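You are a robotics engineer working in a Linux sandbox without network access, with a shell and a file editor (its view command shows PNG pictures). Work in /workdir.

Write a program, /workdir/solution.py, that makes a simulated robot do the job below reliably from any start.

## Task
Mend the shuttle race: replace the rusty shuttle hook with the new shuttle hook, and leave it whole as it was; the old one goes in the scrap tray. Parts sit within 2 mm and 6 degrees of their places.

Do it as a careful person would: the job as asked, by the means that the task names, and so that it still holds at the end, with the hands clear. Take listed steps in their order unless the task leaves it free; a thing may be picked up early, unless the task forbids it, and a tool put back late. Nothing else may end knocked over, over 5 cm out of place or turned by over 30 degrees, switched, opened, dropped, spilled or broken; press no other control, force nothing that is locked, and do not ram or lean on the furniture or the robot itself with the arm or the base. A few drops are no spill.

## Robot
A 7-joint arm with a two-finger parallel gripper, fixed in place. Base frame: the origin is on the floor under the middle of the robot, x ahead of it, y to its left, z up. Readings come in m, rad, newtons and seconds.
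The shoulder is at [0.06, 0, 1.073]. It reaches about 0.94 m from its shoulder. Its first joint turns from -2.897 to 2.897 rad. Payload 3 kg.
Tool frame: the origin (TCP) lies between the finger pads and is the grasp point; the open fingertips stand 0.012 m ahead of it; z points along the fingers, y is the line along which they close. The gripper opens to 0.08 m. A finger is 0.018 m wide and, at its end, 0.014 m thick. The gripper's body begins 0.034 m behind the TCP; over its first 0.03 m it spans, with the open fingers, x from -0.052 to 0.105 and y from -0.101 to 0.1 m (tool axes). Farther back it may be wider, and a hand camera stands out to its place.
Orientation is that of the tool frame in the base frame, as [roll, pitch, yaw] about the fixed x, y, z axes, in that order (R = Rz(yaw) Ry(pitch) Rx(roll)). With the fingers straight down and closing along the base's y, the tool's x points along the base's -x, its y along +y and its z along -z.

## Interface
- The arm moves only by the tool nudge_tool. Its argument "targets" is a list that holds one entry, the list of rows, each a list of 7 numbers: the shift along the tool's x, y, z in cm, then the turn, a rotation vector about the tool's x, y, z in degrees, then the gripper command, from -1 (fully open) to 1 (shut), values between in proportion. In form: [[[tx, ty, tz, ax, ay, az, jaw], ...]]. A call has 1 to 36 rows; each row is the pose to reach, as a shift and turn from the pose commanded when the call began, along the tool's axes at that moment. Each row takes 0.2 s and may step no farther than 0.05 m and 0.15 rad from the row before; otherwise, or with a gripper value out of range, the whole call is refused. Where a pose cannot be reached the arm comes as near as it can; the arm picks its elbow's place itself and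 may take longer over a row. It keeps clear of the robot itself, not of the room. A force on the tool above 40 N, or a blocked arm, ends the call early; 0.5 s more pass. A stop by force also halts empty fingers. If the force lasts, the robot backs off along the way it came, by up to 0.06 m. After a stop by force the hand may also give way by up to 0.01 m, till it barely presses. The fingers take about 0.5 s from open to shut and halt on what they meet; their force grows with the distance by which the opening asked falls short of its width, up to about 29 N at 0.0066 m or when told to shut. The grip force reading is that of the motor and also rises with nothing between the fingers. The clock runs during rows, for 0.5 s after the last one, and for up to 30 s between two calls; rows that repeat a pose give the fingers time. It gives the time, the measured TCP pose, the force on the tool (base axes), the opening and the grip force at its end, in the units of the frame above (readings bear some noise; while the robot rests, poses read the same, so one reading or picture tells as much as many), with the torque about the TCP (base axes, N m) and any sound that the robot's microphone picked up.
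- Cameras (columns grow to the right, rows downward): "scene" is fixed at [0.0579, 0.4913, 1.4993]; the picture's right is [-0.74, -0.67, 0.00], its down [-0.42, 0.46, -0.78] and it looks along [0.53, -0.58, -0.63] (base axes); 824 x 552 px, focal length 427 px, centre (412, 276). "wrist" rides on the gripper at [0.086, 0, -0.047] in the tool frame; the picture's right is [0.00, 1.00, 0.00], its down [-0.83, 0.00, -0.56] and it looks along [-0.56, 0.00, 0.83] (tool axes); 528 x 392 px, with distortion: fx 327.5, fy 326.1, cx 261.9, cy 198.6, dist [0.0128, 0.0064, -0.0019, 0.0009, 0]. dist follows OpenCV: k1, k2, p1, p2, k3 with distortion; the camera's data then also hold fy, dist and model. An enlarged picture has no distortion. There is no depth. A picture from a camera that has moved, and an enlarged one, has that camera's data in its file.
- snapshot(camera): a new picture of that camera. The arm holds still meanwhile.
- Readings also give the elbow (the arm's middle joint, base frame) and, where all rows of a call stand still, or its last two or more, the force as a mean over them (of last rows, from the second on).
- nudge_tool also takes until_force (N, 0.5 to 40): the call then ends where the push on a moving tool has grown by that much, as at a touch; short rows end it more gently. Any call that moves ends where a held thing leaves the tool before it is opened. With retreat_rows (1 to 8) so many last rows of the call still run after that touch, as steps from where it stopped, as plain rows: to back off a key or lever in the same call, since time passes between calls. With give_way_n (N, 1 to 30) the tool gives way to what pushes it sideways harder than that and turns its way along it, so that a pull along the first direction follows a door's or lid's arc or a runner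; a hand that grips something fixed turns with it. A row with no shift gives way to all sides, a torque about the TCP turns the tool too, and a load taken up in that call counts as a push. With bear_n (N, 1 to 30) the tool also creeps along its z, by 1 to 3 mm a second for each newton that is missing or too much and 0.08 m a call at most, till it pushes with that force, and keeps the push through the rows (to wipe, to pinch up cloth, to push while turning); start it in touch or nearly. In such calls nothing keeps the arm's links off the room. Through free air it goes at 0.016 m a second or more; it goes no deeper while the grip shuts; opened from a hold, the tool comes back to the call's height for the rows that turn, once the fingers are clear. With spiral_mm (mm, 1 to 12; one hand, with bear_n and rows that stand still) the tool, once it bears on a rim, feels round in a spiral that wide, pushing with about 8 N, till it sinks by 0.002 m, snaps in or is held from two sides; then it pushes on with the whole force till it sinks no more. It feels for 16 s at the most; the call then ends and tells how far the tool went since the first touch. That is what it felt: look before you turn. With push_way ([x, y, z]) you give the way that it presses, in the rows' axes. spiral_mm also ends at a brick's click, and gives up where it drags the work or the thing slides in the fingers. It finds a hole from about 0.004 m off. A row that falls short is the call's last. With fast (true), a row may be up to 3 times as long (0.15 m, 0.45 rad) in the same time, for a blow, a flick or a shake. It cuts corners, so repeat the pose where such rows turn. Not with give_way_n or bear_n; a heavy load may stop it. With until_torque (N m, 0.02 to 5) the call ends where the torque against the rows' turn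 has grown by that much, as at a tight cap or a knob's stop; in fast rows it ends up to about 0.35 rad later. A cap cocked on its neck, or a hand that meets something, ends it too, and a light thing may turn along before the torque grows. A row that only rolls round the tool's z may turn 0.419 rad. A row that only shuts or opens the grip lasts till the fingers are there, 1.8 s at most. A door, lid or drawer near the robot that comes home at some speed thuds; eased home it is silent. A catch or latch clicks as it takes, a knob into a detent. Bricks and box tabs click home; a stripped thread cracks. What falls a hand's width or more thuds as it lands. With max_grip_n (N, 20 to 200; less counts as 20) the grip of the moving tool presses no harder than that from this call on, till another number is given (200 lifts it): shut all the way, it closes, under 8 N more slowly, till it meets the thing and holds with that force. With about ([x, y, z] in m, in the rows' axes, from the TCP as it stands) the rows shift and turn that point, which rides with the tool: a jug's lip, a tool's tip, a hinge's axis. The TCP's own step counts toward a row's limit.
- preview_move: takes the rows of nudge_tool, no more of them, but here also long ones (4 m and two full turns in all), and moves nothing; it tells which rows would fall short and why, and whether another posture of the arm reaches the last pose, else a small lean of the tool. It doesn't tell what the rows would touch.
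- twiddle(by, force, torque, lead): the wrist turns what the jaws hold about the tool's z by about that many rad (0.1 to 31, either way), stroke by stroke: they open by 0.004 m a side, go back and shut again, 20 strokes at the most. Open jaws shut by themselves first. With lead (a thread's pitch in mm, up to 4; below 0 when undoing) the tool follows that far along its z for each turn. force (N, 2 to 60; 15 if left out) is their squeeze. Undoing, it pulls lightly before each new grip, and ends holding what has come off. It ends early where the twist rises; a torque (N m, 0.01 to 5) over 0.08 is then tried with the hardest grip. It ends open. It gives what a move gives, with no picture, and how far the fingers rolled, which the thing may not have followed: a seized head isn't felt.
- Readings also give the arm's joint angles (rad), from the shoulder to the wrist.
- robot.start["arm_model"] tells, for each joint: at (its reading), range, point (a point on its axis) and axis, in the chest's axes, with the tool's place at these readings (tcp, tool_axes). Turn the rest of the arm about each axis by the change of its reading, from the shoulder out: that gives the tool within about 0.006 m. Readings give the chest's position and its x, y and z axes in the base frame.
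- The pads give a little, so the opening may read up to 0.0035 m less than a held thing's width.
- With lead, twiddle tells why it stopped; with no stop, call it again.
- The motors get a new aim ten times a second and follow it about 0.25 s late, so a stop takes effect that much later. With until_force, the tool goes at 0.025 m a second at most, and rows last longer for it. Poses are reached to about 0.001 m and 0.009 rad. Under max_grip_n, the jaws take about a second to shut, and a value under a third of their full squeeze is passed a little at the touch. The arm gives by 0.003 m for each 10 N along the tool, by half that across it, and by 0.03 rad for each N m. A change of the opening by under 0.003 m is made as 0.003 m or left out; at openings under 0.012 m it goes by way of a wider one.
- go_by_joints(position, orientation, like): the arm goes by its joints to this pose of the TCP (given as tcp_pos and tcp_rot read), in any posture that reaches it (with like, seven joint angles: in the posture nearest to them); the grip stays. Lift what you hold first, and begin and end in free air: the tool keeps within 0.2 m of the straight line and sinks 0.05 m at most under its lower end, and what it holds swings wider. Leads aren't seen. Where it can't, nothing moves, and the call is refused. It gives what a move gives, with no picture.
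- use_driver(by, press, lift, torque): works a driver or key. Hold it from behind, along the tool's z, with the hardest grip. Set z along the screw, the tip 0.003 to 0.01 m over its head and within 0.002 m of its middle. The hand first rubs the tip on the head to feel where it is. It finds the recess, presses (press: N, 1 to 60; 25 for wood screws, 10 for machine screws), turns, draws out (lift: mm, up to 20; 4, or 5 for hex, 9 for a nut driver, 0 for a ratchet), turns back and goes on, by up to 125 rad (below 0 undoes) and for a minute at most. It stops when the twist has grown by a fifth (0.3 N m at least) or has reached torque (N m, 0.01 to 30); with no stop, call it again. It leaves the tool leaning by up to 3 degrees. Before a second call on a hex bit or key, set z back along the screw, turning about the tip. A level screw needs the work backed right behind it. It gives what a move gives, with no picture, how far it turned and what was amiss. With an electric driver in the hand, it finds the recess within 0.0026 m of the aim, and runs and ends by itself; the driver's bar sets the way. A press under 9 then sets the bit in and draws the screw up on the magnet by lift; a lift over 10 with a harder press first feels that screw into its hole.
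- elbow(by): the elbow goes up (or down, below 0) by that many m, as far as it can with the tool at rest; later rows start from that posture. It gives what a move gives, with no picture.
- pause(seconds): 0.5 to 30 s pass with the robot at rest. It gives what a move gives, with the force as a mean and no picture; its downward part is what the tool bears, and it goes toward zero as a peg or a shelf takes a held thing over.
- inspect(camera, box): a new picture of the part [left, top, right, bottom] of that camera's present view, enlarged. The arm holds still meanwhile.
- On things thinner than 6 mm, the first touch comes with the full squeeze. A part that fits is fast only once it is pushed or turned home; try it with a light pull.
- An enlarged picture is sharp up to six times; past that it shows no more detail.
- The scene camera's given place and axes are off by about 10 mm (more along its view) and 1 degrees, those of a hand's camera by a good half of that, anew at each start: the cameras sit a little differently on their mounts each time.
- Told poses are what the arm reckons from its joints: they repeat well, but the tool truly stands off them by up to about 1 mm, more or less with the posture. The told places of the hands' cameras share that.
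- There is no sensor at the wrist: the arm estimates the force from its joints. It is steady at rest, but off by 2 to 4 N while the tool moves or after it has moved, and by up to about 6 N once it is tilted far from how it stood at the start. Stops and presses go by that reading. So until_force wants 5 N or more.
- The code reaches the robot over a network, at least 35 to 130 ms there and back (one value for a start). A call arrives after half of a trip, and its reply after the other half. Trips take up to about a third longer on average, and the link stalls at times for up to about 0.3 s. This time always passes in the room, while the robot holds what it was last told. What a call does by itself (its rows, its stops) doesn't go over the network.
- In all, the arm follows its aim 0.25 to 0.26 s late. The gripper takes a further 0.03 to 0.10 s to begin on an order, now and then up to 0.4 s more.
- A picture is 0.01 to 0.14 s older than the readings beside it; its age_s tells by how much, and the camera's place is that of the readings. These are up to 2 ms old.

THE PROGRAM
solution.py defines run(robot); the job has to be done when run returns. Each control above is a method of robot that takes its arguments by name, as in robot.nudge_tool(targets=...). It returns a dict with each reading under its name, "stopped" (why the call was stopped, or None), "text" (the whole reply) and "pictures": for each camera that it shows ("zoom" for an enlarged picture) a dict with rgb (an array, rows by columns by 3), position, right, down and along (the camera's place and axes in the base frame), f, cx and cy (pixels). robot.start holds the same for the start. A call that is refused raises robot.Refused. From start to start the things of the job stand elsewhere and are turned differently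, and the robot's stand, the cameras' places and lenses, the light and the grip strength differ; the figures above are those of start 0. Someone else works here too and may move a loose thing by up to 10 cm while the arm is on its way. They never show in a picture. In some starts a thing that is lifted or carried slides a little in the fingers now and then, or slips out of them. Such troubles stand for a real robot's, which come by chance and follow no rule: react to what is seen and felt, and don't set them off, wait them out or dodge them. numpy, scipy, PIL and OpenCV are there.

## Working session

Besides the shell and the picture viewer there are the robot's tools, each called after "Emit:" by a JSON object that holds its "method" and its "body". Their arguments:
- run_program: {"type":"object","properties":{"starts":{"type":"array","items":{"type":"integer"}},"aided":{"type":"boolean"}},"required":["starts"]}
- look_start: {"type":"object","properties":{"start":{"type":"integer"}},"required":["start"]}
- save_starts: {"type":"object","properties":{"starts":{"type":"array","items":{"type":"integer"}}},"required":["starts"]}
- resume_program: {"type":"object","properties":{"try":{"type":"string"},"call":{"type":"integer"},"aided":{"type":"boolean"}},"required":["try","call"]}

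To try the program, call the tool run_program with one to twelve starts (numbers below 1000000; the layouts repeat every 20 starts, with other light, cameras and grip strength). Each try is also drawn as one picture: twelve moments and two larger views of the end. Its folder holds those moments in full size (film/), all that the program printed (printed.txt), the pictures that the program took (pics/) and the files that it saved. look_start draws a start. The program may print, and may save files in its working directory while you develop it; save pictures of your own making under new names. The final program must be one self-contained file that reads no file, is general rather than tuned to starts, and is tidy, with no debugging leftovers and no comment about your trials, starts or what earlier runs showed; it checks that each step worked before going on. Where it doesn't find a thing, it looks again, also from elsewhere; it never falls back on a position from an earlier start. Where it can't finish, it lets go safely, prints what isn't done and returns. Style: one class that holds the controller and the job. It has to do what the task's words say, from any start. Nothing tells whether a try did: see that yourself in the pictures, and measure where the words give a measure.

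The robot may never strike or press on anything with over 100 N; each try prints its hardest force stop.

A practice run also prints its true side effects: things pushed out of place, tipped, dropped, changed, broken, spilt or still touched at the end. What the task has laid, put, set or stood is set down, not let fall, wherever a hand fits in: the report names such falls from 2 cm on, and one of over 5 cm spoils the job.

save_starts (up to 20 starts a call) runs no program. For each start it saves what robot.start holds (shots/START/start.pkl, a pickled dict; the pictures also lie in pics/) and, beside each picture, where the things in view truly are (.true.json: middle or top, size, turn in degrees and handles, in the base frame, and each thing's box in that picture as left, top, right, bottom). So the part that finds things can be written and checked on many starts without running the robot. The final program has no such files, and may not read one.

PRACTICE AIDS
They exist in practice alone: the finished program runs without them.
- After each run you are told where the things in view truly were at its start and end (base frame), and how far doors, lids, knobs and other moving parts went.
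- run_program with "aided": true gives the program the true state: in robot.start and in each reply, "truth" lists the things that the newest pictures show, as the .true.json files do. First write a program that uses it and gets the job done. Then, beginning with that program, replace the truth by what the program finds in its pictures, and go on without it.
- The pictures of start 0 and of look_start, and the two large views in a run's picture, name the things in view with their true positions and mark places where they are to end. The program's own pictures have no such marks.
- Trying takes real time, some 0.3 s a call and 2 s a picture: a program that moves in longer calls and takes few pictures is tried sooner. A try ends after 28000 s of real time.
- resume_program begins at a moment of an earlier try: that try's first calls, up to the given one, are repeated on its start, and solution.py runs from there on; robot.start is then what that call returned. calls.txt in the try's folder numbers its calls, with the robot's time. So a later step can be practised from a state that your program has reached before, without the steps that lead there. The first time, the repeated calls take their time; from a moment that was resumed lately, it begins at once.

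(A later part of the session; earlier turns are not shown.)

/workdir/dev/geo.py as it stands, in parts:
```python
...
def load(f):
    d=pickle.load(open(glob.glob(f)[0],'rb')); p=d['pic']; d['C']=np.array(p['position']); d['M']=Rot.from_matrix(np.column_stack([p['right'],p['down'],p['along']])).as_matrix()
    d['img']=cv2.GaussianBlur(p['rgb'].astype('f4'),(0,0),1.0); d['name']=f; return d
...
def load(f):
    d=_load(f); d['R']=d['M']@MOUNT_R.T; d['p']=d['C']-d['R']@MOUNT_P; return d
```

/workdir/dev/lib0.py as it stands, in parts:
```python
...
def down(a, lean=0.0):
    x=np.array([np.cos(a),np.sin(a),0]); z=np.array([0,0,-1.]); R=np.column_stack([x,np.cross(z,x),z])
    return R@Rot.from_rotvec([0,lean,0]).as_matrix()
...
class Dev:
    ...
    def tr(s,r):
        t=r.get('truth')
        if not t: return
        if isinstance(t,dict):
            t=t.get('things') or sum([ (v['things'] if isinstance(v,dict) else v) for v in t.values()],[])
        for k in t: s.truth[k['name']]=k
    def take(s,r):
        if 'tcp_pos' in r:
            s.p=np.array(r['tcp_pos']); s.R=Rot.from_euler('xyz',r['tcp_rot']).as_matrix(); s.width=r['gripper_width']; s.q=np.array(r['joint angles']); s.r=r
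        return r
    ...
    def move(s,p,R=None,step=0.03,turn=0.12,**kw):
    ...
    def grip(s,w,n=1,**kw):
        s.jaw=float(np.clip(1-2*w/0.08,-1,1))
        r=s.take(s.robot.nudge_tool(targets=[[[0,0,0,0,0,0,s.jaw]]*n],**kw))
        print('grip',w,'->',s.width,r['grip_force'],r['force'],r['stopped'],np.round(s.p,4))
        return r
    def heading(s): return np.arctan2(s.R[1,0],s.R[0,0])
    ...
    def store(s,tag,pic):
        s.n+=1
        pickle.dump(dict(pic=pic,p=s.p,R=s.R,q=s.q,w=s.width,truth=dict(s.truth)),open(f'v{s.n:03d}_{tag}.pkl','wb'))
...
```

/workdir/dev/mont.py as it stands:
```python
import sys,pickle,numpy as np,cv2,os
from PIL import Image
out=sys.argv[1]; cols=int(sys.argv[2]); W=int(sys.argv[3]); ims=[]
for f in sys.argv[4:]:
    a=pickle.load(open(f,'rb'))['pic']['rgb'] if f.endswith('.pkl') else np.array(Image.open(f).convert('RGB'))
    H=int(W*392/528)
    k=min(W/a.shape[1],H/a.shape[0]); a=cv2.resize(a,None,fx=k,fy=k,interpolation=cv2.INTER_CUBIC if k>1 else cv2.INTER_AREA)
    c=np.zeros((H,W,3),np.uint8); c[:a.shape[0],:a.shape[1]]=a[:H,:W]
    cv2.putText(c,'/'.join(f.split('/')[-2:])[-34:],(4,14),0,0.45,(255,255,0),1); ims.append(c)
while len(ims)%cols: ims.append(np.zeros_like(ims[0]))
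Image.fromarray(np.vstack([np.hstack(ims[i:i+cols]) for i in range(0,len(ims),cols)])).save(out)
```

```bash
cd /workdir; cut -c1-170 runs/011_start11/printed.txt | grep -v '^{' | sed 's/e+02//g'; python3 dev/mont.py dev/a.png 4 400 runs/011_start11/v0*.pkl
```

```text
grip 0.02 -> 0.02 0.1 [-1.4, 0.3, -1.0] None [0.1183 0.7004 0.8996]
move [0.1838 0.6779 0.8848] err mm [ 0.2 -0.2 -0.4] deg [ 0.15  0.39 -0.08] F [-0.9, -0.2, -0.7] w 0.02 q [ 1.39  0.64 -0.    1.64  0.01  0.86 -0.24] 
move [0.2492 0.6553 0.87  ] err mm [-0.  -0.2  0.2] deg [-0.33  0.1  -0.22] F [-1.7, -1.0, -0.4] w 0.02 q [ 1.57  0.68 -0.33  1.66  0.27  0.86  1.08] 
move [0.2492 0.6553 0.81  ] err mm [0.2 0.4 0.7] deg [ 0.11 -0.28  0.01] F [-0.6, -0.8, 0.5] w 0.02 q [ 1.54  0.78 -0.29  1.65  0.29  0.75  1.07] 
move [0.2492 0.6553 0.7955] err mm [-0.5 -0.4 -1.4] deg [ 0.05 -0.28  0.01] F [-1.7, -0.9, 1.4] w 0.02 q [ 1.54  0.81 -0.28  1.65  0.3   0.73  1.07] 
grip 0 -> 0.0036 32.3 [-1.6, -0.6, 1.0] None [0.249  0.655  0.7955]
move [0.2492 0.6553 0.89  ] err mm [ 0.4 -1.1 -0.6] deg [0.32 0.02 0.01] F [-2.0, 0.7, -1.8] w 0.0036 q [ 1.55  0.63 -0.31  1.67  0.24  0.87  1.09] 
move [0.184  0.6774 0.8897] err mm [ 0.   1.4 -0.1] deg [-0.11 -0.1  -0.53] F [-0.3, -0.4, 0.8] w 0.0038 q [ 1.42  0.64 -0.03  1.63  0.02  0.88 -0.24] 
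move [0.1183 0.7005 0.89  ] err mm [ 0.1 -0.7  0. ] deg [ 0.31  0.13 -0.02] F [-0.4, -0.7, -0.7] w 0.0038 q [ 1.26  0.69  0.28  1.57 -0.22  0.91 -1.59] 
move [0.1183 0.7005 0.865 ] err mm [-0.6 -0.2  0.6] deg [-0.08 -0.23  0.38] F [-1.7, -0.7, -1.2] w 0.0038 q [ 1.27  0.73  0.27  1.56 -0.24  0.88 -1.59] 
hook (0, 0) at [ 0.000e+00 -4.000e-01  8.362] [-1.6, -1.5, -0.3] [0.12, -0.06, 0.07] 0.0038 True None
hook (1, 0) at [1.100e+00 6.000e-01 8.367] [-0.4, -1.1, 0.2] [0.11, -0.07, 0.07] 0.0038 True None
hook (2, 0) at [2.200e+00 4.000e-01 8.365] [-0.7, -1.9, 0.1] [0.06, 0.0, 0.08] 0.0038 True None
hook (3, 0) at [2.800e+00 4.000e-01 8.369] [-0.7, -1.8, -0.4] [0.13, -0.02, 0.01] 0.0038 True None
hook (-1, 0) at [ -1.3   0.  835.9] [-1.2, -1.1, 0.2] [0.14, -0.07, 0.01] 0.0038 True None
hook (-2, 0) at [-1.30e+00  1.00e-01  8.32] [-1.2, -0.3, -0.4] [0.03, -0.05, 0.03] 0.0038 True None
hook (-3, 0) at [-2.600e+00 -4.000e-01  8.319] [-1.7, -0.1, 0.3] [-0.03, -0.07, -0.01] 0.0038 True None
hook (0, 1) at [-8.000e-01  1.600e+00  8.366] [-1.0, 0.0, -0.1] [-0.03, -0.08, 0.22] 0.0038 True None
hook (0, 2) at [-3.00e-01  2.50e+00  8.37] [-1.4, -0.1, 0.1] [0.01, -0.27, 0.04] 0.0038 True None
hook (0, 3) at [1.000e-01 2.700e+00 8.365] [-1.4, -1.0, 0.3] [0.01, -0.13, 0.05] 0.0038 True None
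hook (0, -1) at [ 0.000e+00 -4.000e-01  8.365] [-1.0, -1.3, 1.1] [0.06, -0.15, 0.04] 0.0038 True None
hook (0, -2) at [-4.000e-01 -2.300e+00  8.369] [-0.4, -1.5, 1.7] [0.23, -0.03, 0.11] 0.0038 True None
hook (0, -3) at [-1.00e-01 -2.40e+00  8.37] [-0.6, -1.6, 1.2] [0.17, -0.02, -0.06] 0.0038 True None
hook (0, 0) at [ 7.000e-01 -3.000e-01  8.367] [-0.9, -1.3, 0.8] [0.18, -0.03, 0.02] 0.0038 True None
move [0.1183 0.7005 0.826 ] err mm [ 0.4 -0.1 10.9] deg [ 0.2   0.18 -0.02] F [-0.9, -1.2, 0.7] w 0.0038 q [ 1.24  0.79  0.3   1.56 -0.28  0.84 -1.56] stopped in row 6: t
grip 0.02 -> 0.0197 0.1 [-0.8, -1.2, 0.1] None [0.1187 0.7003 0.8369]
move [0.1183 0.7005 0.9   ] err mm [-0.1 -0.4  0.2] deg [-0.2  -0.13 -0.02] F [-0.4, -0.7, -2.4] w 0.0197 q [ 1.22  0.69  0.33  1.55 -0.26  0.95 -1.57] 
grip 0.08 -> 0.0799 0.1 [0.1, -1.7, -1.9] None [0.1175 0.7011 0.9001]
move [0.2434 0.53   0.89  ] err mm [ 0.2 -0.3  0.1] deg [ 0.1  -0.11  0.1 ] F [-1.6, -0.8, -1.9] w 0.0799 q [ 0.88  0.32  0.36  2.18 -0.18  0.66 -1.84] 
move [0.2434 0.53   0.7905] err mm [ 0.3  0.6 -0.3] deg [ 0.1  -0.22 -0.02] F [-0.8, -1.6, 0.5] w 0.0799 q [ 0.96  0.54  0.25  2.15 -0.29  0.47 -1.76] 
grip 0 -> 0.057 32.7 [-0.9, -1.5, -0.2] None [0.2433 0.5303 0.7897]
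move [0.2434 0.53   0.89  ] err mm [0.7 0.  0.7] deg [-0.1   0.11 -0.02] F [-0.1, -0.8, -2.5] w 0.057 q [ 0.87  0.32  0.36  2.18 -0.18  0.67 -1.84] 
move [0.1183 0.7005 0.89  ] err mm [-0.1  0.5  0.6] deg [-0.09 -0.01 -0.02] F [-0.1, -1.8, -1.4] w 0.057 q [ 1.21  0.71  0.34  1.55 -0.27  0.93 -1.56] 
move [0.1183 0.7005 0.856 ] err mm [-0.3  0.2 -0.3] deg [ 0.02  0.12 -0.02] F [0.3, -1.5, -0.4] w 0.057 q [ 1.22  0.76  0.33  1.56 -0.29  0.88 -1.55] 
ring (0, 0) at [-1.00e-01  0.00e+00  8.27] [-0.7, -1.4, 0.1] [0.08, -0.07, 0.01] 0.057 True None
ring (1, 0) at [4.000e-01 3.000e-01 8.271] [0.1, -0.5, 0.7] [0.04, -0.07, 0.05] 0.057 True None
ring (2, 0) at [ 9.000e-01 -3.000e-01  8.275] [-1.7, -0.5, -0.9] [0.07, 0.02, 0.13] 0.0568 True None
ring (3, 0) at [2.600e+00 1.000e-01 8.279] [-1.4, 0.2, 1.1] [0.0, -0.07, 0.06] 0.0568 True None
ring (-1, 0) at [-1.400e+00 -1.000e-01  8.292] [-0.7, -0.8, -0.6] [0.07, -0.01, 0.05] 0.0568 True None
ring (-2, 0) at [-2.100e+00 -7.000e-01  8.283] [-0.6, -1.2, -1.3] [0.1, -0.09, -0.04] 0.0568 True None
ring (-3, 0) at [-2.800e+00 -3.000e-01  8.292] [-0.9, -0.7, -0.7] [0.01, 0.0, 0.02] 0.0568 True None
ring (0, 1) at [-5.00e-01  4.00e-01  8.29] [-1.4, -1.4, 0.4] [0.1, -0.07, 0.09] 0.0568 True None
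ring (0, 2) at [7.000e-01 2.500e+00 8.298] [-0.7, -0.8, 0.6] [-0.04, -0.11, 0.06] 0.0568 True None
ring (0, 3) at [3.000e-01 4.000e+00 8.302] [-0.8, -0.6, 0.9] [-0.03, -0.08, 0.03] 0.0568 True None
ring (0, -1) at [ 4.000e-01 -4.000e-01  8.244] [-1.1, 0.6, 2.1] [0.04, -0.07, 0.06] 0.0568 True None
ring (0, -2) at [ 2.000e-01 -1.300e+00  8.301] [-0.3, 0.1, 0.6] [-0.09, -0.09, 0.01] 0.0568 True None
ring (0, -3) at [  0.   -2.9 830.2] [-0.6, -0.6, -0.7] [0.1, -0.1, -0.03] 0.0568 True None
ring (0, 0) at [ 0.000e+00 -5.000e-01  8.244] [-0.9, -1.9, 0.2] [0.1, -0.07, 0.02] 0.0568 True None
move [0.1183 0.7005 0.818 ] err mm [0.3 0.1 6.2] deg [ 0.1  -0.11 -0.02] F [-0.1, -1.9, 1.0] w 0.0568 q [ 1.2   0.82  0.35  1.55 -0.35  0.83 -1.52] stopped in row 9: the 
grip 0.08 -> 0.0798 0.0 [-0.4, -1.1, 0.3] None [0.1183 0.7007 0.8242]
move [0.1183 0.7005 0.9   ] err mm [-0.5 -0.4 -0.5] deg [ 0.03 -0.11 -0.02] F [-1.6, -0.2, -0.9] w 0.0798 q [ 1.17  0.7   0.4   1.55 -0.31  0.95 -1.54] 
grip 0.036 -> 0.0363 0.1 [-1.9, -0.6, -0.4] None [0.1177 0.7004 0.9001]
move [0.2105 0.61   0.89  ] err mm [ 0.7 -0.2  0.7] deg [-0.38 -0.02  0.1 ] F [-0.7, -0.9, -0.6] w 0.0363 q [ 0.94  0.51  0.41  1.9  -0.28  0.8  -1.69] 
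move [0.2105 0.61   0.796 ] err mm [-0.6  0.6  0.3] deg [0.32 0.02 0.04] F [-1.4, -1.6, -0.5] w 0.0363 q [ 1.01  0.68  0.32  1.89 -0.35  0.62 -1.65] 
grip 0 -> 0.0195 33.5 [-1.5, -1.7, -0.6] None [0.2098 0.6104 0.7961]
move [0.2105 0.61   0.89  ] err mm [-0.1  0.5 -0.6] deg [-0.38 -0.02 -0.02] F [-1.5, -0.4, -1.1] w 0.0195 q [ 0.96  0.51  0.4   1.9  -0.28  0.79 -1.69] 
move [0.1183 0.7005 0.89  ] err mm [0.3 0.5 0.4] deg [ 0.21  0.01 -0.08] F [0.4, -1.8, -1.0] w 0.0195 q [ 1.16  0.72  0.41  1.55 -0.33  0.94 -1.53] 
move [0.1183 0.7005 0.872 ] err mm [0.2 0.2 0.4] deg [ 0.09  0.01 -0.02] F [-1.0, 0.0, 0.2] w 0.0195 q [ 1.16  0.75  0.4   1.55 -0.34  0.91 -1.52] 
bob (0, 0) at [-2.000e-01 -1.000e-01  8.341] [-0.6, -1.0, 0.9] [0.07, 0.08, -0.07] 0.0195 True None
bob (1, 0) at [1.300e+00 2.000e-01 8.341] [-0.5, -1.9, 0.6] [0.06, 0.01, 0.06] 0.0195 True None
bob (2, 0) at [  1.9   0.  834. ] [-1.0, -1.5, 2.1] [0.06, -0.02, -0.03] 0.0195 True None
bob (3, 0) at [3.700e+00 4.000e-01 8.461] [-0.9, -0.4, 0.4] [-0.03, -0.11, -0.01] 0.0195 True None
bob (-1, 0) at [-1.100e+00  7.000e-01  8.461] [-1.0, 0.0, 0.3] [-0.03, 0.0, -0.06] 0.0195 True None
bob (-2, 0) at [-1.600e+00  2.000e-01  8.461] [-1.8, -0.3, 0.3] [0.11, -0.15, -0.04] 0.019 True None
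bob (-3, 0) at [-2.700e+00  3.000e-01  8.461] [-1.4, 0.4, 1.3] [-0.17, -0.16, -0.1] 0.019 True None
bob (0, 1) at [ -1.1   0.9 834.1] [-1.2, -0.7, 1.1] [-0.03, -0.03, -0.06] 0.019 True None
bob (0, 2) at [-7.000e-01  1.600e+00  8.451] [-0.2, -0.3, 0.2] [0.02, -0.05, -0.13] 0.019 True None
bob (0, 3) at [6.000e-01 3.500e+00 8.463] [0.0, 0.1, 1.3] [-0.05, -0.03, -0.07] 0.019 True None
bob (0, -1) at [-3.000e-01 -1.400e+00  8.342] [-1.3, -1.7, 2.0] [0.04, -0.07, -0.01] 0.019 True None
bob (0, -2) at [  0.   -1.3 834.2] [-1.1, 0.7, 2.0] [0.1, -0.05, 0.09] 0.019 True None
bob (0, -3) at [ 2.000e-01 -2.600e+00  8.464] [0.6, -0.5, 0.3] [0.1, 0.12, 0.03] 0.019 True None
bob (0, 0) at [5.000e-01 2.000e-01 8.342] [-0.8, -2.1, 0.9] [0.18, -0.05, 0.04] 0.019 True None
move [0.1183 0.7005 0.828 ] err mm [0.5 0.6 5.9] deg [-0.09 -0.01 -0.02] F [-1.3, -0.6, -0.4] w 0.019 q [ 1.14  0.82  0.42  1.54 -0.4   0.87 -1.49] stopped in row 12: the
grip 0.036 -> 0.036 0.0 [-1.3, -0.7, -0.2] None [0.1188 0.7011 0.8339]
move [0.1183 0.7005 0.9   ] err mm [-0.1  0.2  0.6] deg [-0.02 -0.   -0.02] F [-1.2, 0.2, -1.3] w 0.036 q [ 1.12  0.72  0.46  1.54 -0.36  0.97 -1.51] 
grip 0.04 -> 0.04 0.0 [-1.1, 0.2, -1.3] None [0.1183 0.7008 0.9004]
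move [0.2255 0.7546 0.89  ] err mm [ 0.3 -0.6 -1.1] deg [-0.1   0.11 -0.02] F [-0.1, -1.4, -0.6] w 0.04 q [ 1.11  0.99  0.42  1.08 -0.38  1.15 -1.69] 
move [0.2255 0.7546 0.796 ] err mm [-0.6  0.6  0.1] deg [-0.02 -0.   -0.02] F [-0.9, 0.7, 0.3] w 0.04 q [ 1.13  1.14  0.38  1.04 -0.41  1.03 -1.68] 
grip 0 -> 0.0239 32.5 [-0.3, -0.1, 0.1] None [0.2246 0.7551 0.7962]
move [0.2255 0.7546 0.89  ] err mm [ 0.4 -1.  -0.7] deg [-0.09 -0.01 -0.02] F [-0.7, -0.3, -0.9] w 0.0239 q [ 1.1   0.98  0.42  1.08 -0.38  1.15 -1.69] 
move [0.1183 0.7005 0.89  ] err mm [ 0.8 -0.2  0.2] deg [ 0.1  -0.11 -0.13] F [-0.6, -1.1, -1.7] w 0.0237 q [ 1.1   0.74  0.47  1.55 -0.39  0.95 -1.5 ] 
move [0.1183 0.7005 0.873 ] err mm [-1.1  0.7  0.3] deg [ 0.1  -0.11 -0.02] F [-0.5, -0.6, -0.5] w 0.0237 q [ 1.11  0.76  0.47  1.55 -0.4   0.92 -1.49] 
case (0, 0) at [-9.000e-01 -2.000e-01  8.359] [0.0, -0.4, 0.9] [0.0, 0.04, 0.1] 0.0237 True None
case (1, 0) at [1.300e+00 7.000e-01 8.446] [-1.2, -1.5, 0.7] [0.12, -0.13, 0.12] 0.0237 True None
case (2, 0) at [1.000e+00 5.000e-01 8.443] [-0.8, -1.1, 0.2] [0.11, -0.05, -0.03] 0.0237 True None
case (3, 0) at [2.600e+00 2.000e-01 8.447] [-1.0, -0.7, 0.6] [0.07, -0.04, -0.08] 0.0237 True None
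case (-1, 0) at [-1.000e+00 -3.000e-01  8.362] [-0.2, -0.7, 1.2] [0.17, -0.03, 0.09] 0.0237 True None
case (-2, 0) at [-2.500e+00  4.000e-01  8.455] [-0.9, 0.1, 1.0] [0.02, 0.07, 0.06] 0.0237 True None
case (-3, 0) at [-3.300e+00  5.000e-01  8.455] [-0.6, -0.4, 1.2] [0.12, -0.06, 0.07] 0.0237 True None
case (0, 1) at [-7.00e-01  2.00e-01  8.37] [-1.8, -4.0, -0.9] [0.07, -0.14, 0.01] 0.0237 True None
case (0, 2) at [  0.    2.8 845.7] [-2.9, -1.2, 0.5] [0.04, -0.25, -0.02] 0.0237 True None
case (0, 3) at [5.000e-01 2.700e+00 8.454] [-1.4, -0.7, -0.5] [0.02, -0.1, 0.07] 0.0237 True None
case (0, -1) at [-3.000e-01 -5.000e-01  8.457] [-0.8, -0.3, 0.6] [0.05, 0.01, 0.03] 0.0237 True None
case (0, -2) at [-1.000e-01 -1.600e+00  8.454] [-0.7, -0.1, 1.0] [0.04, -0.05, -0.07] 0.0237 True None
case (0, -3) at [ 4.000e-01 -2.700e+00  8.454] [-1.6, -0.3, 1.1] [0.04, -0.01, -0.04] 0.0237 True None
case (0, 0) at [-7.000e-01  0.000e+00  8.361] [-1.4, 0.4, 0.5] [-0.11, -0.15, -0.02] 0.0237 True None
move [0.1183 0.7005 0.828 ] err mm [-0.5  0.2  8.1] deg [-0.03 -0.12 -0.02] F [-0.5, -0.9, 0.9] w 0.0237 q [ 1.12  0.83  0.45  1.54 -0.44  0.87 -1.47] stopped in row 11: 
grip 0.04 -> 0.0398 0.1 [0.2, -0.1, -0.5] None [0.1184 0.7013 0.8361]
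move [0.1183 0.7005 0.9   ] err mm [ 0.2 -1.  -1.3] deg [-0.03 -0.12 -0.02] F [-1.1, -0.2, -0.8] w 0.0398 q [ 1.09  0.72  0.49  1.55 -0.39  0.96 -1.49] 
```

View /workdir/dev/a.png

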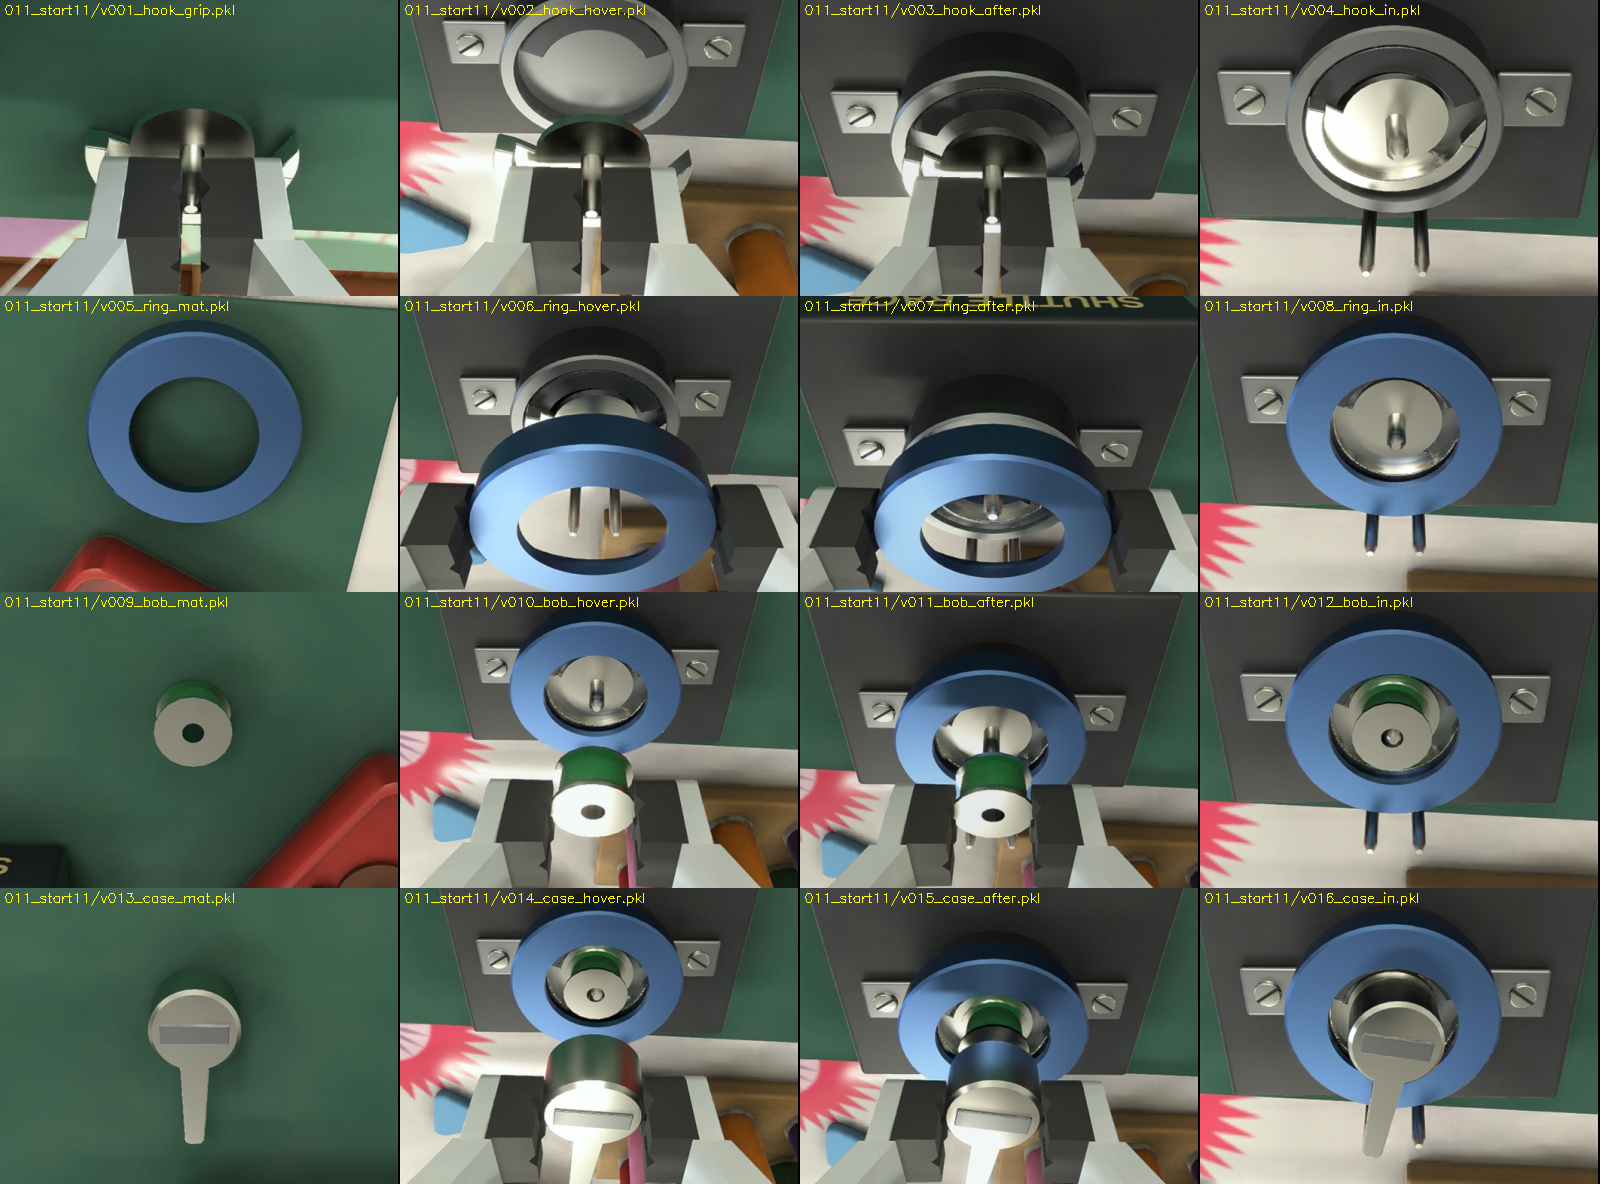

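```bash
cd /workdir; cat > dev/e9.py <<'EOF'
def run(robot):
    s=Dev(robot)
    psi=np.radians(93.4); a=psi-np.pi/2; R=down(a)
    P=lambda z,X:np.array([X[0],X[1],z])
    def quiet(f,*a,**k):
        import io,contextlib
        with contextlib.redirect_stdout(io.StringIO()): return f(*a,**k)
    for tag,name,X,zg,w in (('ring','race ring',[0.2434,0.53],0.7905,0.07),('bob','green bobbin',[0.2105,0.61],0.796,0.03),('case','bobbin case',[0.2255,0.7546],0.796,0.034)):
        s.grip(w,3); s.move(P(0.89,X),R); s.move(P(zg,X),R,step=0.02)
        for da in range(-18,19,3):
            quiet(s.move,P(zg,X),down(a+np.radians(da))); quiet(s.grip,0,4); w1=s.width; s.take(robot.pause(seconds=2)); w2=s.width
            r=robot.inspect(camera='wrist',box=[164,200,364,350]); s.tr(r); s.store(f'{tag}{da}',r['pictures']['zoom'])
            print(tag,da,round(np.degrees(s.heading()),1),w1,w2,s.truth[name]['yaw'],s.truth[name]['centre'])
            quiet(s.grip,w,3)
        s.move(P(0.89,X),R)
EOF
cat dev/lib0.py dev/e9.py > solution.py
```

```text
(no output)
```

Emit:
{"method": "resume_program", "body": {"try": "runs/006_start11", "call": 145, "aided": true}}

```text
start 11: the program ran to its end; ended at 439 s after 207 calls; force stops 0; side effects: none; picture: runs/012_start11/film.png
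truly, at the start (base frame, m): race block middle [0.118, 0.701, 0.804], turned 93.0 degrees; new shuttle hook middle [0.253, 0.655, 0.784], turned -87.0 degrees; race ring middle [0.118, 0.701, 0.816], turned 93.0 degrees; bobbin case middle [0.106, 0.7, 0.823], turned 93.0 degrees; rusty shuttle hook middle [0.114, 0.7, 0.82], turned 93.0 degrees; race scrap top [0.151, 0.547, 0.781], turned -30.0 degrees; scrap tray middle [0.151, 0.547, 0.787], turned -30.0 degrees; thread spool middle [-0.006, 0.566, 0.809], turned -88.0 degrees; thread spool middle [-0.054, 0.518, 0.809], turned -9.0 degrees; thread spool middle [-0.006, 0.614, 0.809], turned -136.0 degrees; thread spool middle [-0.054, 0.566, 0.809], turned -171.0 degrees; spool rack middle [-0.03, 0.59, 0.798], turned -90.0 degrees
truly, at the end (base frame, m): race block middle [0.118, 0.7, 0.804], turned 93.0 degrees; new shuttle hook middle [0.253, 0.655, 0.784], turned -87.0 degrees; green bobbin middle [0.212, 0.61, 0.783], turned 95.0 degrees; race ring middle [0.241, 0.529, 0.782], turned 95.0 degrees; bobbin case middle [0.214, 0.753, 0.785], turned 95.0 degrees; rusty shuttle hook middle [0.148, 0.547, 0.788], turned 99.0 degrees; race scrap top [0.151, 0.547, 0.781], turned -30.0 degrees; scrap tray middle [0.151, 0.547, 0.787], turned -30.0 degrees; thread spool middle [-0.006, 0.662, 0.809], turned 18.0 degrees; tailor's chalk middle [-0.019, 0.78, 0.778], turned -70.0 degrees; thread spool middle [-0.006, 0.614, 0.809], turned -136.0 degrees; thread spool middle [-0.054, 0.662, 0.809], turned 135.0 degrees; thread spool middle [-0.006, 0.566, 0.809], turned -88.0 degrees; spool rack middle [-0.03, 0.59, 0.798], turned -90.0 degrees; thread spool middle [-0.054, 0.614, 0.809], turned -127.0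 degrees; leaflet middle [0.181, 1.088, 0.908], turned 90.0 degrees
0.28  0.1 ] F [-0.2, 0.0, -2.2] w 0.0699 q [ 0.95  0.31  0.29  2.18 -0.15  0.66 -1.86] 
grip 0.03 -> 0.0298 0.1 [-0.1, 0.0, -1.9] None [0.2432 0.5296 0.8899]
move [0.2105 0.61   0.89  ] err mm [0.4 0.7 0.8] deg [0.02 0.12 0.1 ] F [-1.0, -1.5, -1.3] w 0.0298 q [ 1.07  0.48  0.27  1.91 -0.18  0.77 -1.76] 
move [0.2105 0.61   0.796 ] err mm [ 0.2 -0.1 -0.3] deg [ 0.08  0.12 -0.13] F [-0.8, -2.1, -0.2] w 0.0298 q [ 1.09  0.67  0.24  1.89 -0.25  0.61 -1.71] 
bob -18 -14.7 0.0188 0.0188 94.0 [0.211, 0.61, 0.784]
bob -15 -11.5 0.0188 0.0188 94.0 [0.211, 0.61, 0.783]
bob -12 -8.8 0.0189 0.0189 95.0 [0.211, 0.61, 0.784]
bob -9 -5.5 0.0189 0.0189 99.0 [0.21, 0.61, 0.784]
bob -6 -2.6 0.019 0.019 99.0 [0.21, 0.609, 0.783]
bob -3 0.4 0.019 0.019 99.0 [0.21, 0.61, 0.783]
bob 0 3.5 0.0193 0.0193 99.0 [0.211, 0.61, 0.783]
bob 3 6.3 0.0195 0.0195 99.0 [0.211, 0.609, 0.784]
bob 6 9.3 0.0195 0.0195 99.0 [0.21, 0.611, 0.784]
bob 9 12.6 0.0196 0.0196 97.0 [0.211, 0.609, 0.785]
bob 12 15.1 0.0193 0.0193 98.0 [0.211, 0.61, 0.784]
bob 15 18.5 0.019 0.019 97.0 [0.211, 0.61, 0.784]
bob 18 21.2 0.0188 0.0188 95.0 [0.212, 0.61, 0.784]
move [0.2105 0.61   0.89  ] err mm [-0.4 -0.2 -0.1] deg [-0.21  0.1   0.32] F [-1.5, -0.9, -1.6] w 0.0298 q [ 1.04  0.49  0.31  1.91 -0.2   0.78 -1.74] 
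grip 0.034 -> 0.0337 0.1 [-1.7, -0.7, -1.2] None [0.2101 0.61   0.8901]
move [0.2255 0.7546 0.89  ] err mm [0.7 0.1 0.4] deg [-0.33  0.21  0.32] F [-1.0, -0.9, 0.1] w 0.0337 q [ 1.2   0.96  0.26  1.07 -0.23  1.14 -1.76] 
move [0.2255 0.7546 0.796 ] err mm [0.1 0.3 0. ] deg [ 0.11 -0.28 -0.08] F [-1.8, -1.7, 0.4] w 0.0337 q [ 1.21  1.11  0.24  1.06 -0.26  1.   -1.74] 
case -18 -15.0 0.0237 0.0237 93.0 [0.214, 0.754, 0.785]
case -15 -11.4 0.0237 0.0237 93.0 [0.214, 0.754, 0.785]
case -12 -8.6 0.0237 0.0237 93.0 [0.214, 0.754, 0.785]
case -9 -5.8 0.0238 0.0238 95.0 [0.214, 0.753, 0.786]
case -6 -2.5 0.0237 0.0237 95.0 [0.214, 0.753, 0.785]
case -3 0.4 0.0238 0.0238 95.0 [0.214, 0.754, 0.785]
case 0 3.6 0.0239 0.0239 95.0 [0.214, 0.753, 0.785]
case 3 6.1 0.0239 0.0239 94.0 [0.214, 0.753, 0.785]
case 6 9.4 0.0237 0.0237 94.0 [0.214, 0.754, 0.785]
case 9 12.5 0.0237 0.0237 94.0 [0.214, 0.753, 0.785]
case 12 15.3 0.0237 0.0237 94.0 [0.214, 0.754, 0.785]
case 15 18.4 0.0237 0.0237 94.0 [0.214, 0.754, 0.785]
case 18 21.7 0.0237 0.0237 95.0 [0.214, 0.753, 0.785]
move [0.2255 0.7546 0.89  ] err mm [-0.1  0.9  0.6] deg [ 0.1  -0.11 -0.08] F [-0.7, -1.2, -1.3] w 0.0337 q [ 1.2   0.96  0.25  1.08 -0.23  1.12 -1.75]
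```

```bash
cd /workdir; grep -E '^(ring|bob|case) ' runs/012_start11/printed.txt
```

```text
ring -18 -14.6 0.0568 0.0568 98.0 [0.243, 0.53, 0.782]
ring -15 -11.8 0.057 0.057 98.0 [0.243, 0.53, 0.782]
ring -12 -8.5 0.0568 0.0568 98.0 [0.243, 0.529, 0.782]
ring -9 -5.4 0.0566 0.0566 98.0 [0.243, 0.53, 0.782]
ring -6 -2.6 0.0566 0.0566 98.0 [0.243, 0.53, 0.782]
ring -3 0.3 0.0566 0.0566 98.0 [0.242, 0.53, 0.782]
ring 0 3.4 0.0568 0.0568 96.0 [0.242, 0.53, 0.782]
ring 3 6.2 0.0568 0.0568 96.0 [0.242, 0.529, 0.782]
ring 6 9.3 0.0568 0.0568 96.0 [0.242, 0.529, 0.782]
ring 9 12.8 0.0566 0.0566 95.0 [0.241, 0.529, 0.782]
ring 12 15.2 0.0566 0.0566 95.0 [0.241, 0.529, 0.782]
ring 15 18.3 0.0566 0.0566 95.0 [0.241, 0.529, 0.782]
ring 18 21.5 0.0568 0.0568 95.0 [0.241, 0.529, 0.782]
bob -18 -14.7 0.0188 0.0188 94.0 [0.211, 0.61, 0.784]
bob -15 -11.5 0.0188 0.0188 94.0 [0.211, 0.61, 0.783]
bob -12 -8.8 0.0189 0.0189 95.0 [0.211, 0.61, 0.784]
bob -9 -5.5 0.0189 0.0189 99.0 [0.21, 0.61, 0.784]
bob -6 -2.6 0.019 0.019 99.0 [0.21, 0.609, 0.783]
bob -3 0.4 0.019 0.019 99.0 [0.21, 0.61, 0.783]
bob 0 3.5 0.0193 0.0193 99.0 [0.211, 0.61, 0.783]
bob 3 6.3 0.0195 0.0195 99.0 [0.211, 0.609, 0.784]
bob 6 9.3 0.0195 0.0195 99.0 [0.21, 0.611, 0.784]
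bob 9 12.6 0.0196 0.0196 97.0 [0.211, 0.609, 0.785]
bob 12 15.1 0.0193 0.0193 98.0 [0.211, 0.61, 0.784]
bob 15 18.5 0.019 0.019 97.0 [0.211, 0.61, 0.784]
bob 18 21.2 0.0188 0.0188 95.0 [0.212, 0.61, 0.784]
case -18 -15.0 0.0237 0.0237 93.0 [0.214, 0.754, 0.785]
case -15 -11.4 0.0237 0.0237 93.0 [0.214, 0.754, 0.785]
case -12 -8.6 0.0237 0.0237 93.0 [0.214, 0.754, 0.785]
case -9 -5.8 0.0238 0.0238 95.0 [0.214, 0.753, 0.786]
case -6 -2.5 0.0237 0.0237 95.0 [0.214, 0.753, 0.785]
case -3 0.4 0.0238 0.0238 95.0 [0.214, 0.754, 0.785]
case 0 3.6 0.0239 0.0239 95.0 [0.214, 0.753, 0.785]
case 3 6.1 0.0239 0.0239 94.0 [0.214, 0.753, 0.785]
case 6 9.4 0.0237 0.0237 94.0 [0.214, 0.754, 0.785]
case 9 12.5 0.0237 0.0237 94.0 [0.214, 0.753, 0.785]
case 12 15.3 0.0237 0.0237 94.0 [0.214, 0.754, 0.785]
case 15 18.4 0.0237 0.0237 94.0 [0.214, 0.754, 0.785]
case 18 21.7 0.0237 0.0237 95.0 [0.214, 0.753, 0.785]
```

```bash
cd /workdir; cat > dev/c1.py <<'EOF'
import pickle,json,glob,numpy as np,cv2
from scipy.spatial.transform import Rotation as Rot
from PIL import Image
ims=[]
for k in range(20):
    s=pickle.load(open(f'../shots/{k}/start.pkl','rb')); w=s['pictures']['wrist']; c=s['pictures']['scene']
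    R=Rot.from_euler('xyz',s['tcp_rot']).as_matrix(); M=np.column_stack([w['right'],w['down'],w['along']])
    t={x['name']:x for x in json.load(open(glob.glob(f'../shots/{k}/pics/*scene*.true.json')[0]))['things']}
    b=t['race block']['box']; u,v=(b[0]+b[2])//2,(b[1]+b[3])//2
    print(k,np.round(R.T@(w['position']-np.array(s['tcp_pos']))*1000,1),np.round(Rot.from_matrix(R.T@M).as_euler('xyz',degrees=True),1),w['f'],w['fy'],w['rgb'].shape,np.round(s['tcp_pos'],3),np.round(s['tcp_rot'],2),np.round(c['position'],2),c['f'],c['rgb'].shape,'dist' in c,t['race block']['centre'],s['chest position'])
    im=cv2.getRectSubPix(c['rgb'],(160,120),(float(u),float(v))); ims.append(cv2.resize(im,None,fx=2,fy=2,interpolation=cv2.INTER_CUBIC))
Image.fromarray(np.vstack([np.hstack(ims[i:i+5]) for i in range(0,20,5)])).save('a.png')
print(s.keys())
EOF
cd dev; python3 c1.py
```

```text
0 [ 86.1  -0.3 -47.2] [-34.2  -0.   90. ] 327.5 326.1 (392, 528, 3) [0.386 0.14  1.109] [ 3.14  0.   -3.14] [0.06 0.49 1.5 ] 427.3 (552, 824, 3) False [0.713, 0.443, 0.804] [0.0, -0.0001, 1.0731]
1 [ 85.8  -0.8 -47.5] [-34.3  -0.1  90. ] 327.5 326.1 (392, 528, 3) [0.239 0.46  1.095] [-3.14  0.   -3.14] [0.39 0.65 1.49] 386.4 (552, 824, 3) False [0.093, 0.782, 0.804] [0.0, 0.0002, 1.073]
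2 [ 86.4   0.5 -47.2] [-34.2  -0.1  90. ] 327.5 326.1 (392, 528, 3) [0.379 0.357 1.128] [-3.14  0.    3.14] [0.05 0.65 1.49] 320.9 (552, 824, 3) False [0.023, 0.701, 0.804] [0.0, -0.0001, 1.073]
3 [ 85.6  -0.6 -47.5] [-34.2  -0.1  89.8] 327.5 326.1 (392, 528, 3) [-0.026  0.468  1.07 ] [ 3.14 -0.    3.14] [0.21 0.65 1.34] 335.0 (552, 824, 3) False [0.186, 0.732, 0.804] [0.0001, -0.0001, 1.0728]
4 [ 85.3  -0.6 -47.3] [-34.   -0.   89.9] 327.5 326.1 (392, 528, 3) [0.251 0.481 1.089] [-3.14  0.    3.14] [0.39 0.65 1.33] 396.5 (552, 824, 3) False [0.165, 0.789, 0.804] [0.0001, 0.0001, 1.0733]
5 [ 86.2  -0.4 -47.1] [-34.3  -0.   90.1] 327.5 326.1 (392, 528, 3) [0.37  0.314 1.032] [ 3.14  0.   -3.14] [0.06 0.5  1.34] 276.1 (552, 824, 3) False [0.105, 0.801, 0.804] [-0.0001, 0.0, 1.073]
6 [ 85.5   0.4 -47.4] [-34.3  -0.   90. ] 327.5 326.1 (392, 528, 3) [0.047 0.397 1.025] [3.14 0.   3.14] [0.4  0.64 1.5 ] 327.9 (552, 824, 3) False [0.006, 0.767, 0.804] [-0.0001, -0.0001, 1.073]
7 [ 86.2  -0.9 -47.2] [-34.2  -0.   90. ] 327.5 326.1 (392, 528, 3) [-0.1    0.428  1.032] [-3.14 -0.    3.14] [0.39 0.51 1.5 ] 314.3 (552, 824, 3) False [0.192, 0.776, 0.804] [-0.0001, 0.0001, 1.0729]
8 [ 85.8  -0.5 -47.2] [-34.1  -0.2  90. ] 327.5 326.1 (392, 528, 3) [0.388 0.133 1.086] [-3.14  0.   -3.14] [0.06 0.65 1.5 ] 354.0 (552, 824, 3) False [0.595, 0.455, 0.804] [0.0001, 0.0, 1.0731]
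9 [ 86.2  -0.5 -47.6] [-34.2  -0.1  90. ] 327.5 326.1 (392, 528, 3) [0.17  0.504 1.043] [-3.14  0.    3.14] [0.39 0.65 1.33] 341.9 (552, 824, 3) False [0.179, 0.781, 0.804] [0.0001, 0.0, 1.073]
10 [ 85.8  -0.5 -47.4] [-34.2  -0.   90. ] 327.5 326.1 (392, 528, 3) [0.167 0.511 1.029] [-3.14  0.    3.14] [0.05 0.65 1.33] 309.7 (552, 824, 3) False [0.118, 0.777, 0.804] [-0.0002, -0.0001, 1.073]
11 [ 85.9   0.6 -47.5] [-34.1   0.   90. ] 327.5 326.1 (392, 528, 3) [0.237 0.35  1.041] [-3.14  0.   -3.14] [0.4  0.5  1.49] 355.0 (552, 824, 3) False [0.118, 0.701, 0.804] [0.0002, 0.0001, 1.0729]
12 [ 85.9  -0.7 -47.3] [-34.3   0.   90. ] 327.5 326.1 (392, 528, 3) [0.328 0.454 1.107] [-3.14  0.    3.14] [0.05 0.5  1.49] 354.3 (552, 824, 3) False [0.199, 0.78, 0.804] [0.0001, 0.0001, 1.073]
13 [ 85.2  -0.1 -47.3] [-34.2  -0.   90.1] 327.5 326.1 (392, 528, 3) [-0.059  0.47   1.108] [-3.14  0.   -3.14] [0.39 0.64 1.34] 360.2 (552, 824, 3) False [0.16, 0.791, 0.804] [-0.0, 0.0001, 1.0731]
14 [ 85.8   0.5 -47.3] [-34.2  -0.1  90. ] 327.5 326.1 (392, 528, 3) [0.199 0.463 1.028] [3.14 0.   3.14] [0.39 0.65 1.34] 421.3 (552, 824, 3) False [0.132, 0.75, 0.804] [0.0001, 0.0001, 1.0731]
15 [ 85.2  -0.6 -47.5] [-34.2  -0.   90. ] 327.5 326.1 (392, 528, 3) [0.47  0.258 1.091] [3.14 0.   3.14] [ 0.05 -0.64  1.5 ] 384.5 (552, 824, 3) False [0.843, -0.1, 0.804] [-0.0001, -0.0001, 1.0728]
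16 [ 85.3   0.  -47.1] [-34.2  -0.1  90.1] 327.5 326.1 (392, 528, 3) [-0.111  0.458  1.059] [-3.14  0.   -3.14] [0.22 0.65 1.49] 313.4 (552, 824, 3) False [0.165, 0.777, 0.804] [0.0001, 0.0002, 1.073]
17 [ 85.    0.4 -47.1] [-34.2   0.   90. ] 327.5 326.1 (392, 528, 3) [0.235 0.373 1.069] [-3.14  0.    3.14] [0.06 0.65 1.49] 323.5 (552, 824, 3) False [0.082, 0.78, 0.804] [0.0, 0.0002, 1.073]
18 [ 85.1  -0.7 -47.5] [-34.3  -0.1  89.9] 327.5 326.1 (392, 528, 3) [-0.169  0.374  1.132] [3.14 0.   3.14] [0.39 0.65 1.34] 299.2 (552, 824, 3) False [0.216, 0.69, 0.804] [0.0001, 0.0, 1.0728]
19 [ 84.9  -0.1 -47.4] [-34.2  -0.   89.9] 327.5 326.1 (392, 528, 3) [0.552 0.055 1.091] [-3.14  0.   -3.14] [ 0.05 -0.49  1.5 ] 315.3 (552, 824, 3) False [0.55, 0.579, 0.804] [-0.0001, 0.0001, 1.073]
dict_keys(['stopped', 'text', 'time', 'tcp_pos', 'tcp_rot', 'force', 'ft_torque', 'gripper_width', 'grip_force', 'joint angles', 'elbow', 'chest position', 'chest axes', 'pictures', 'arm_model'])
```

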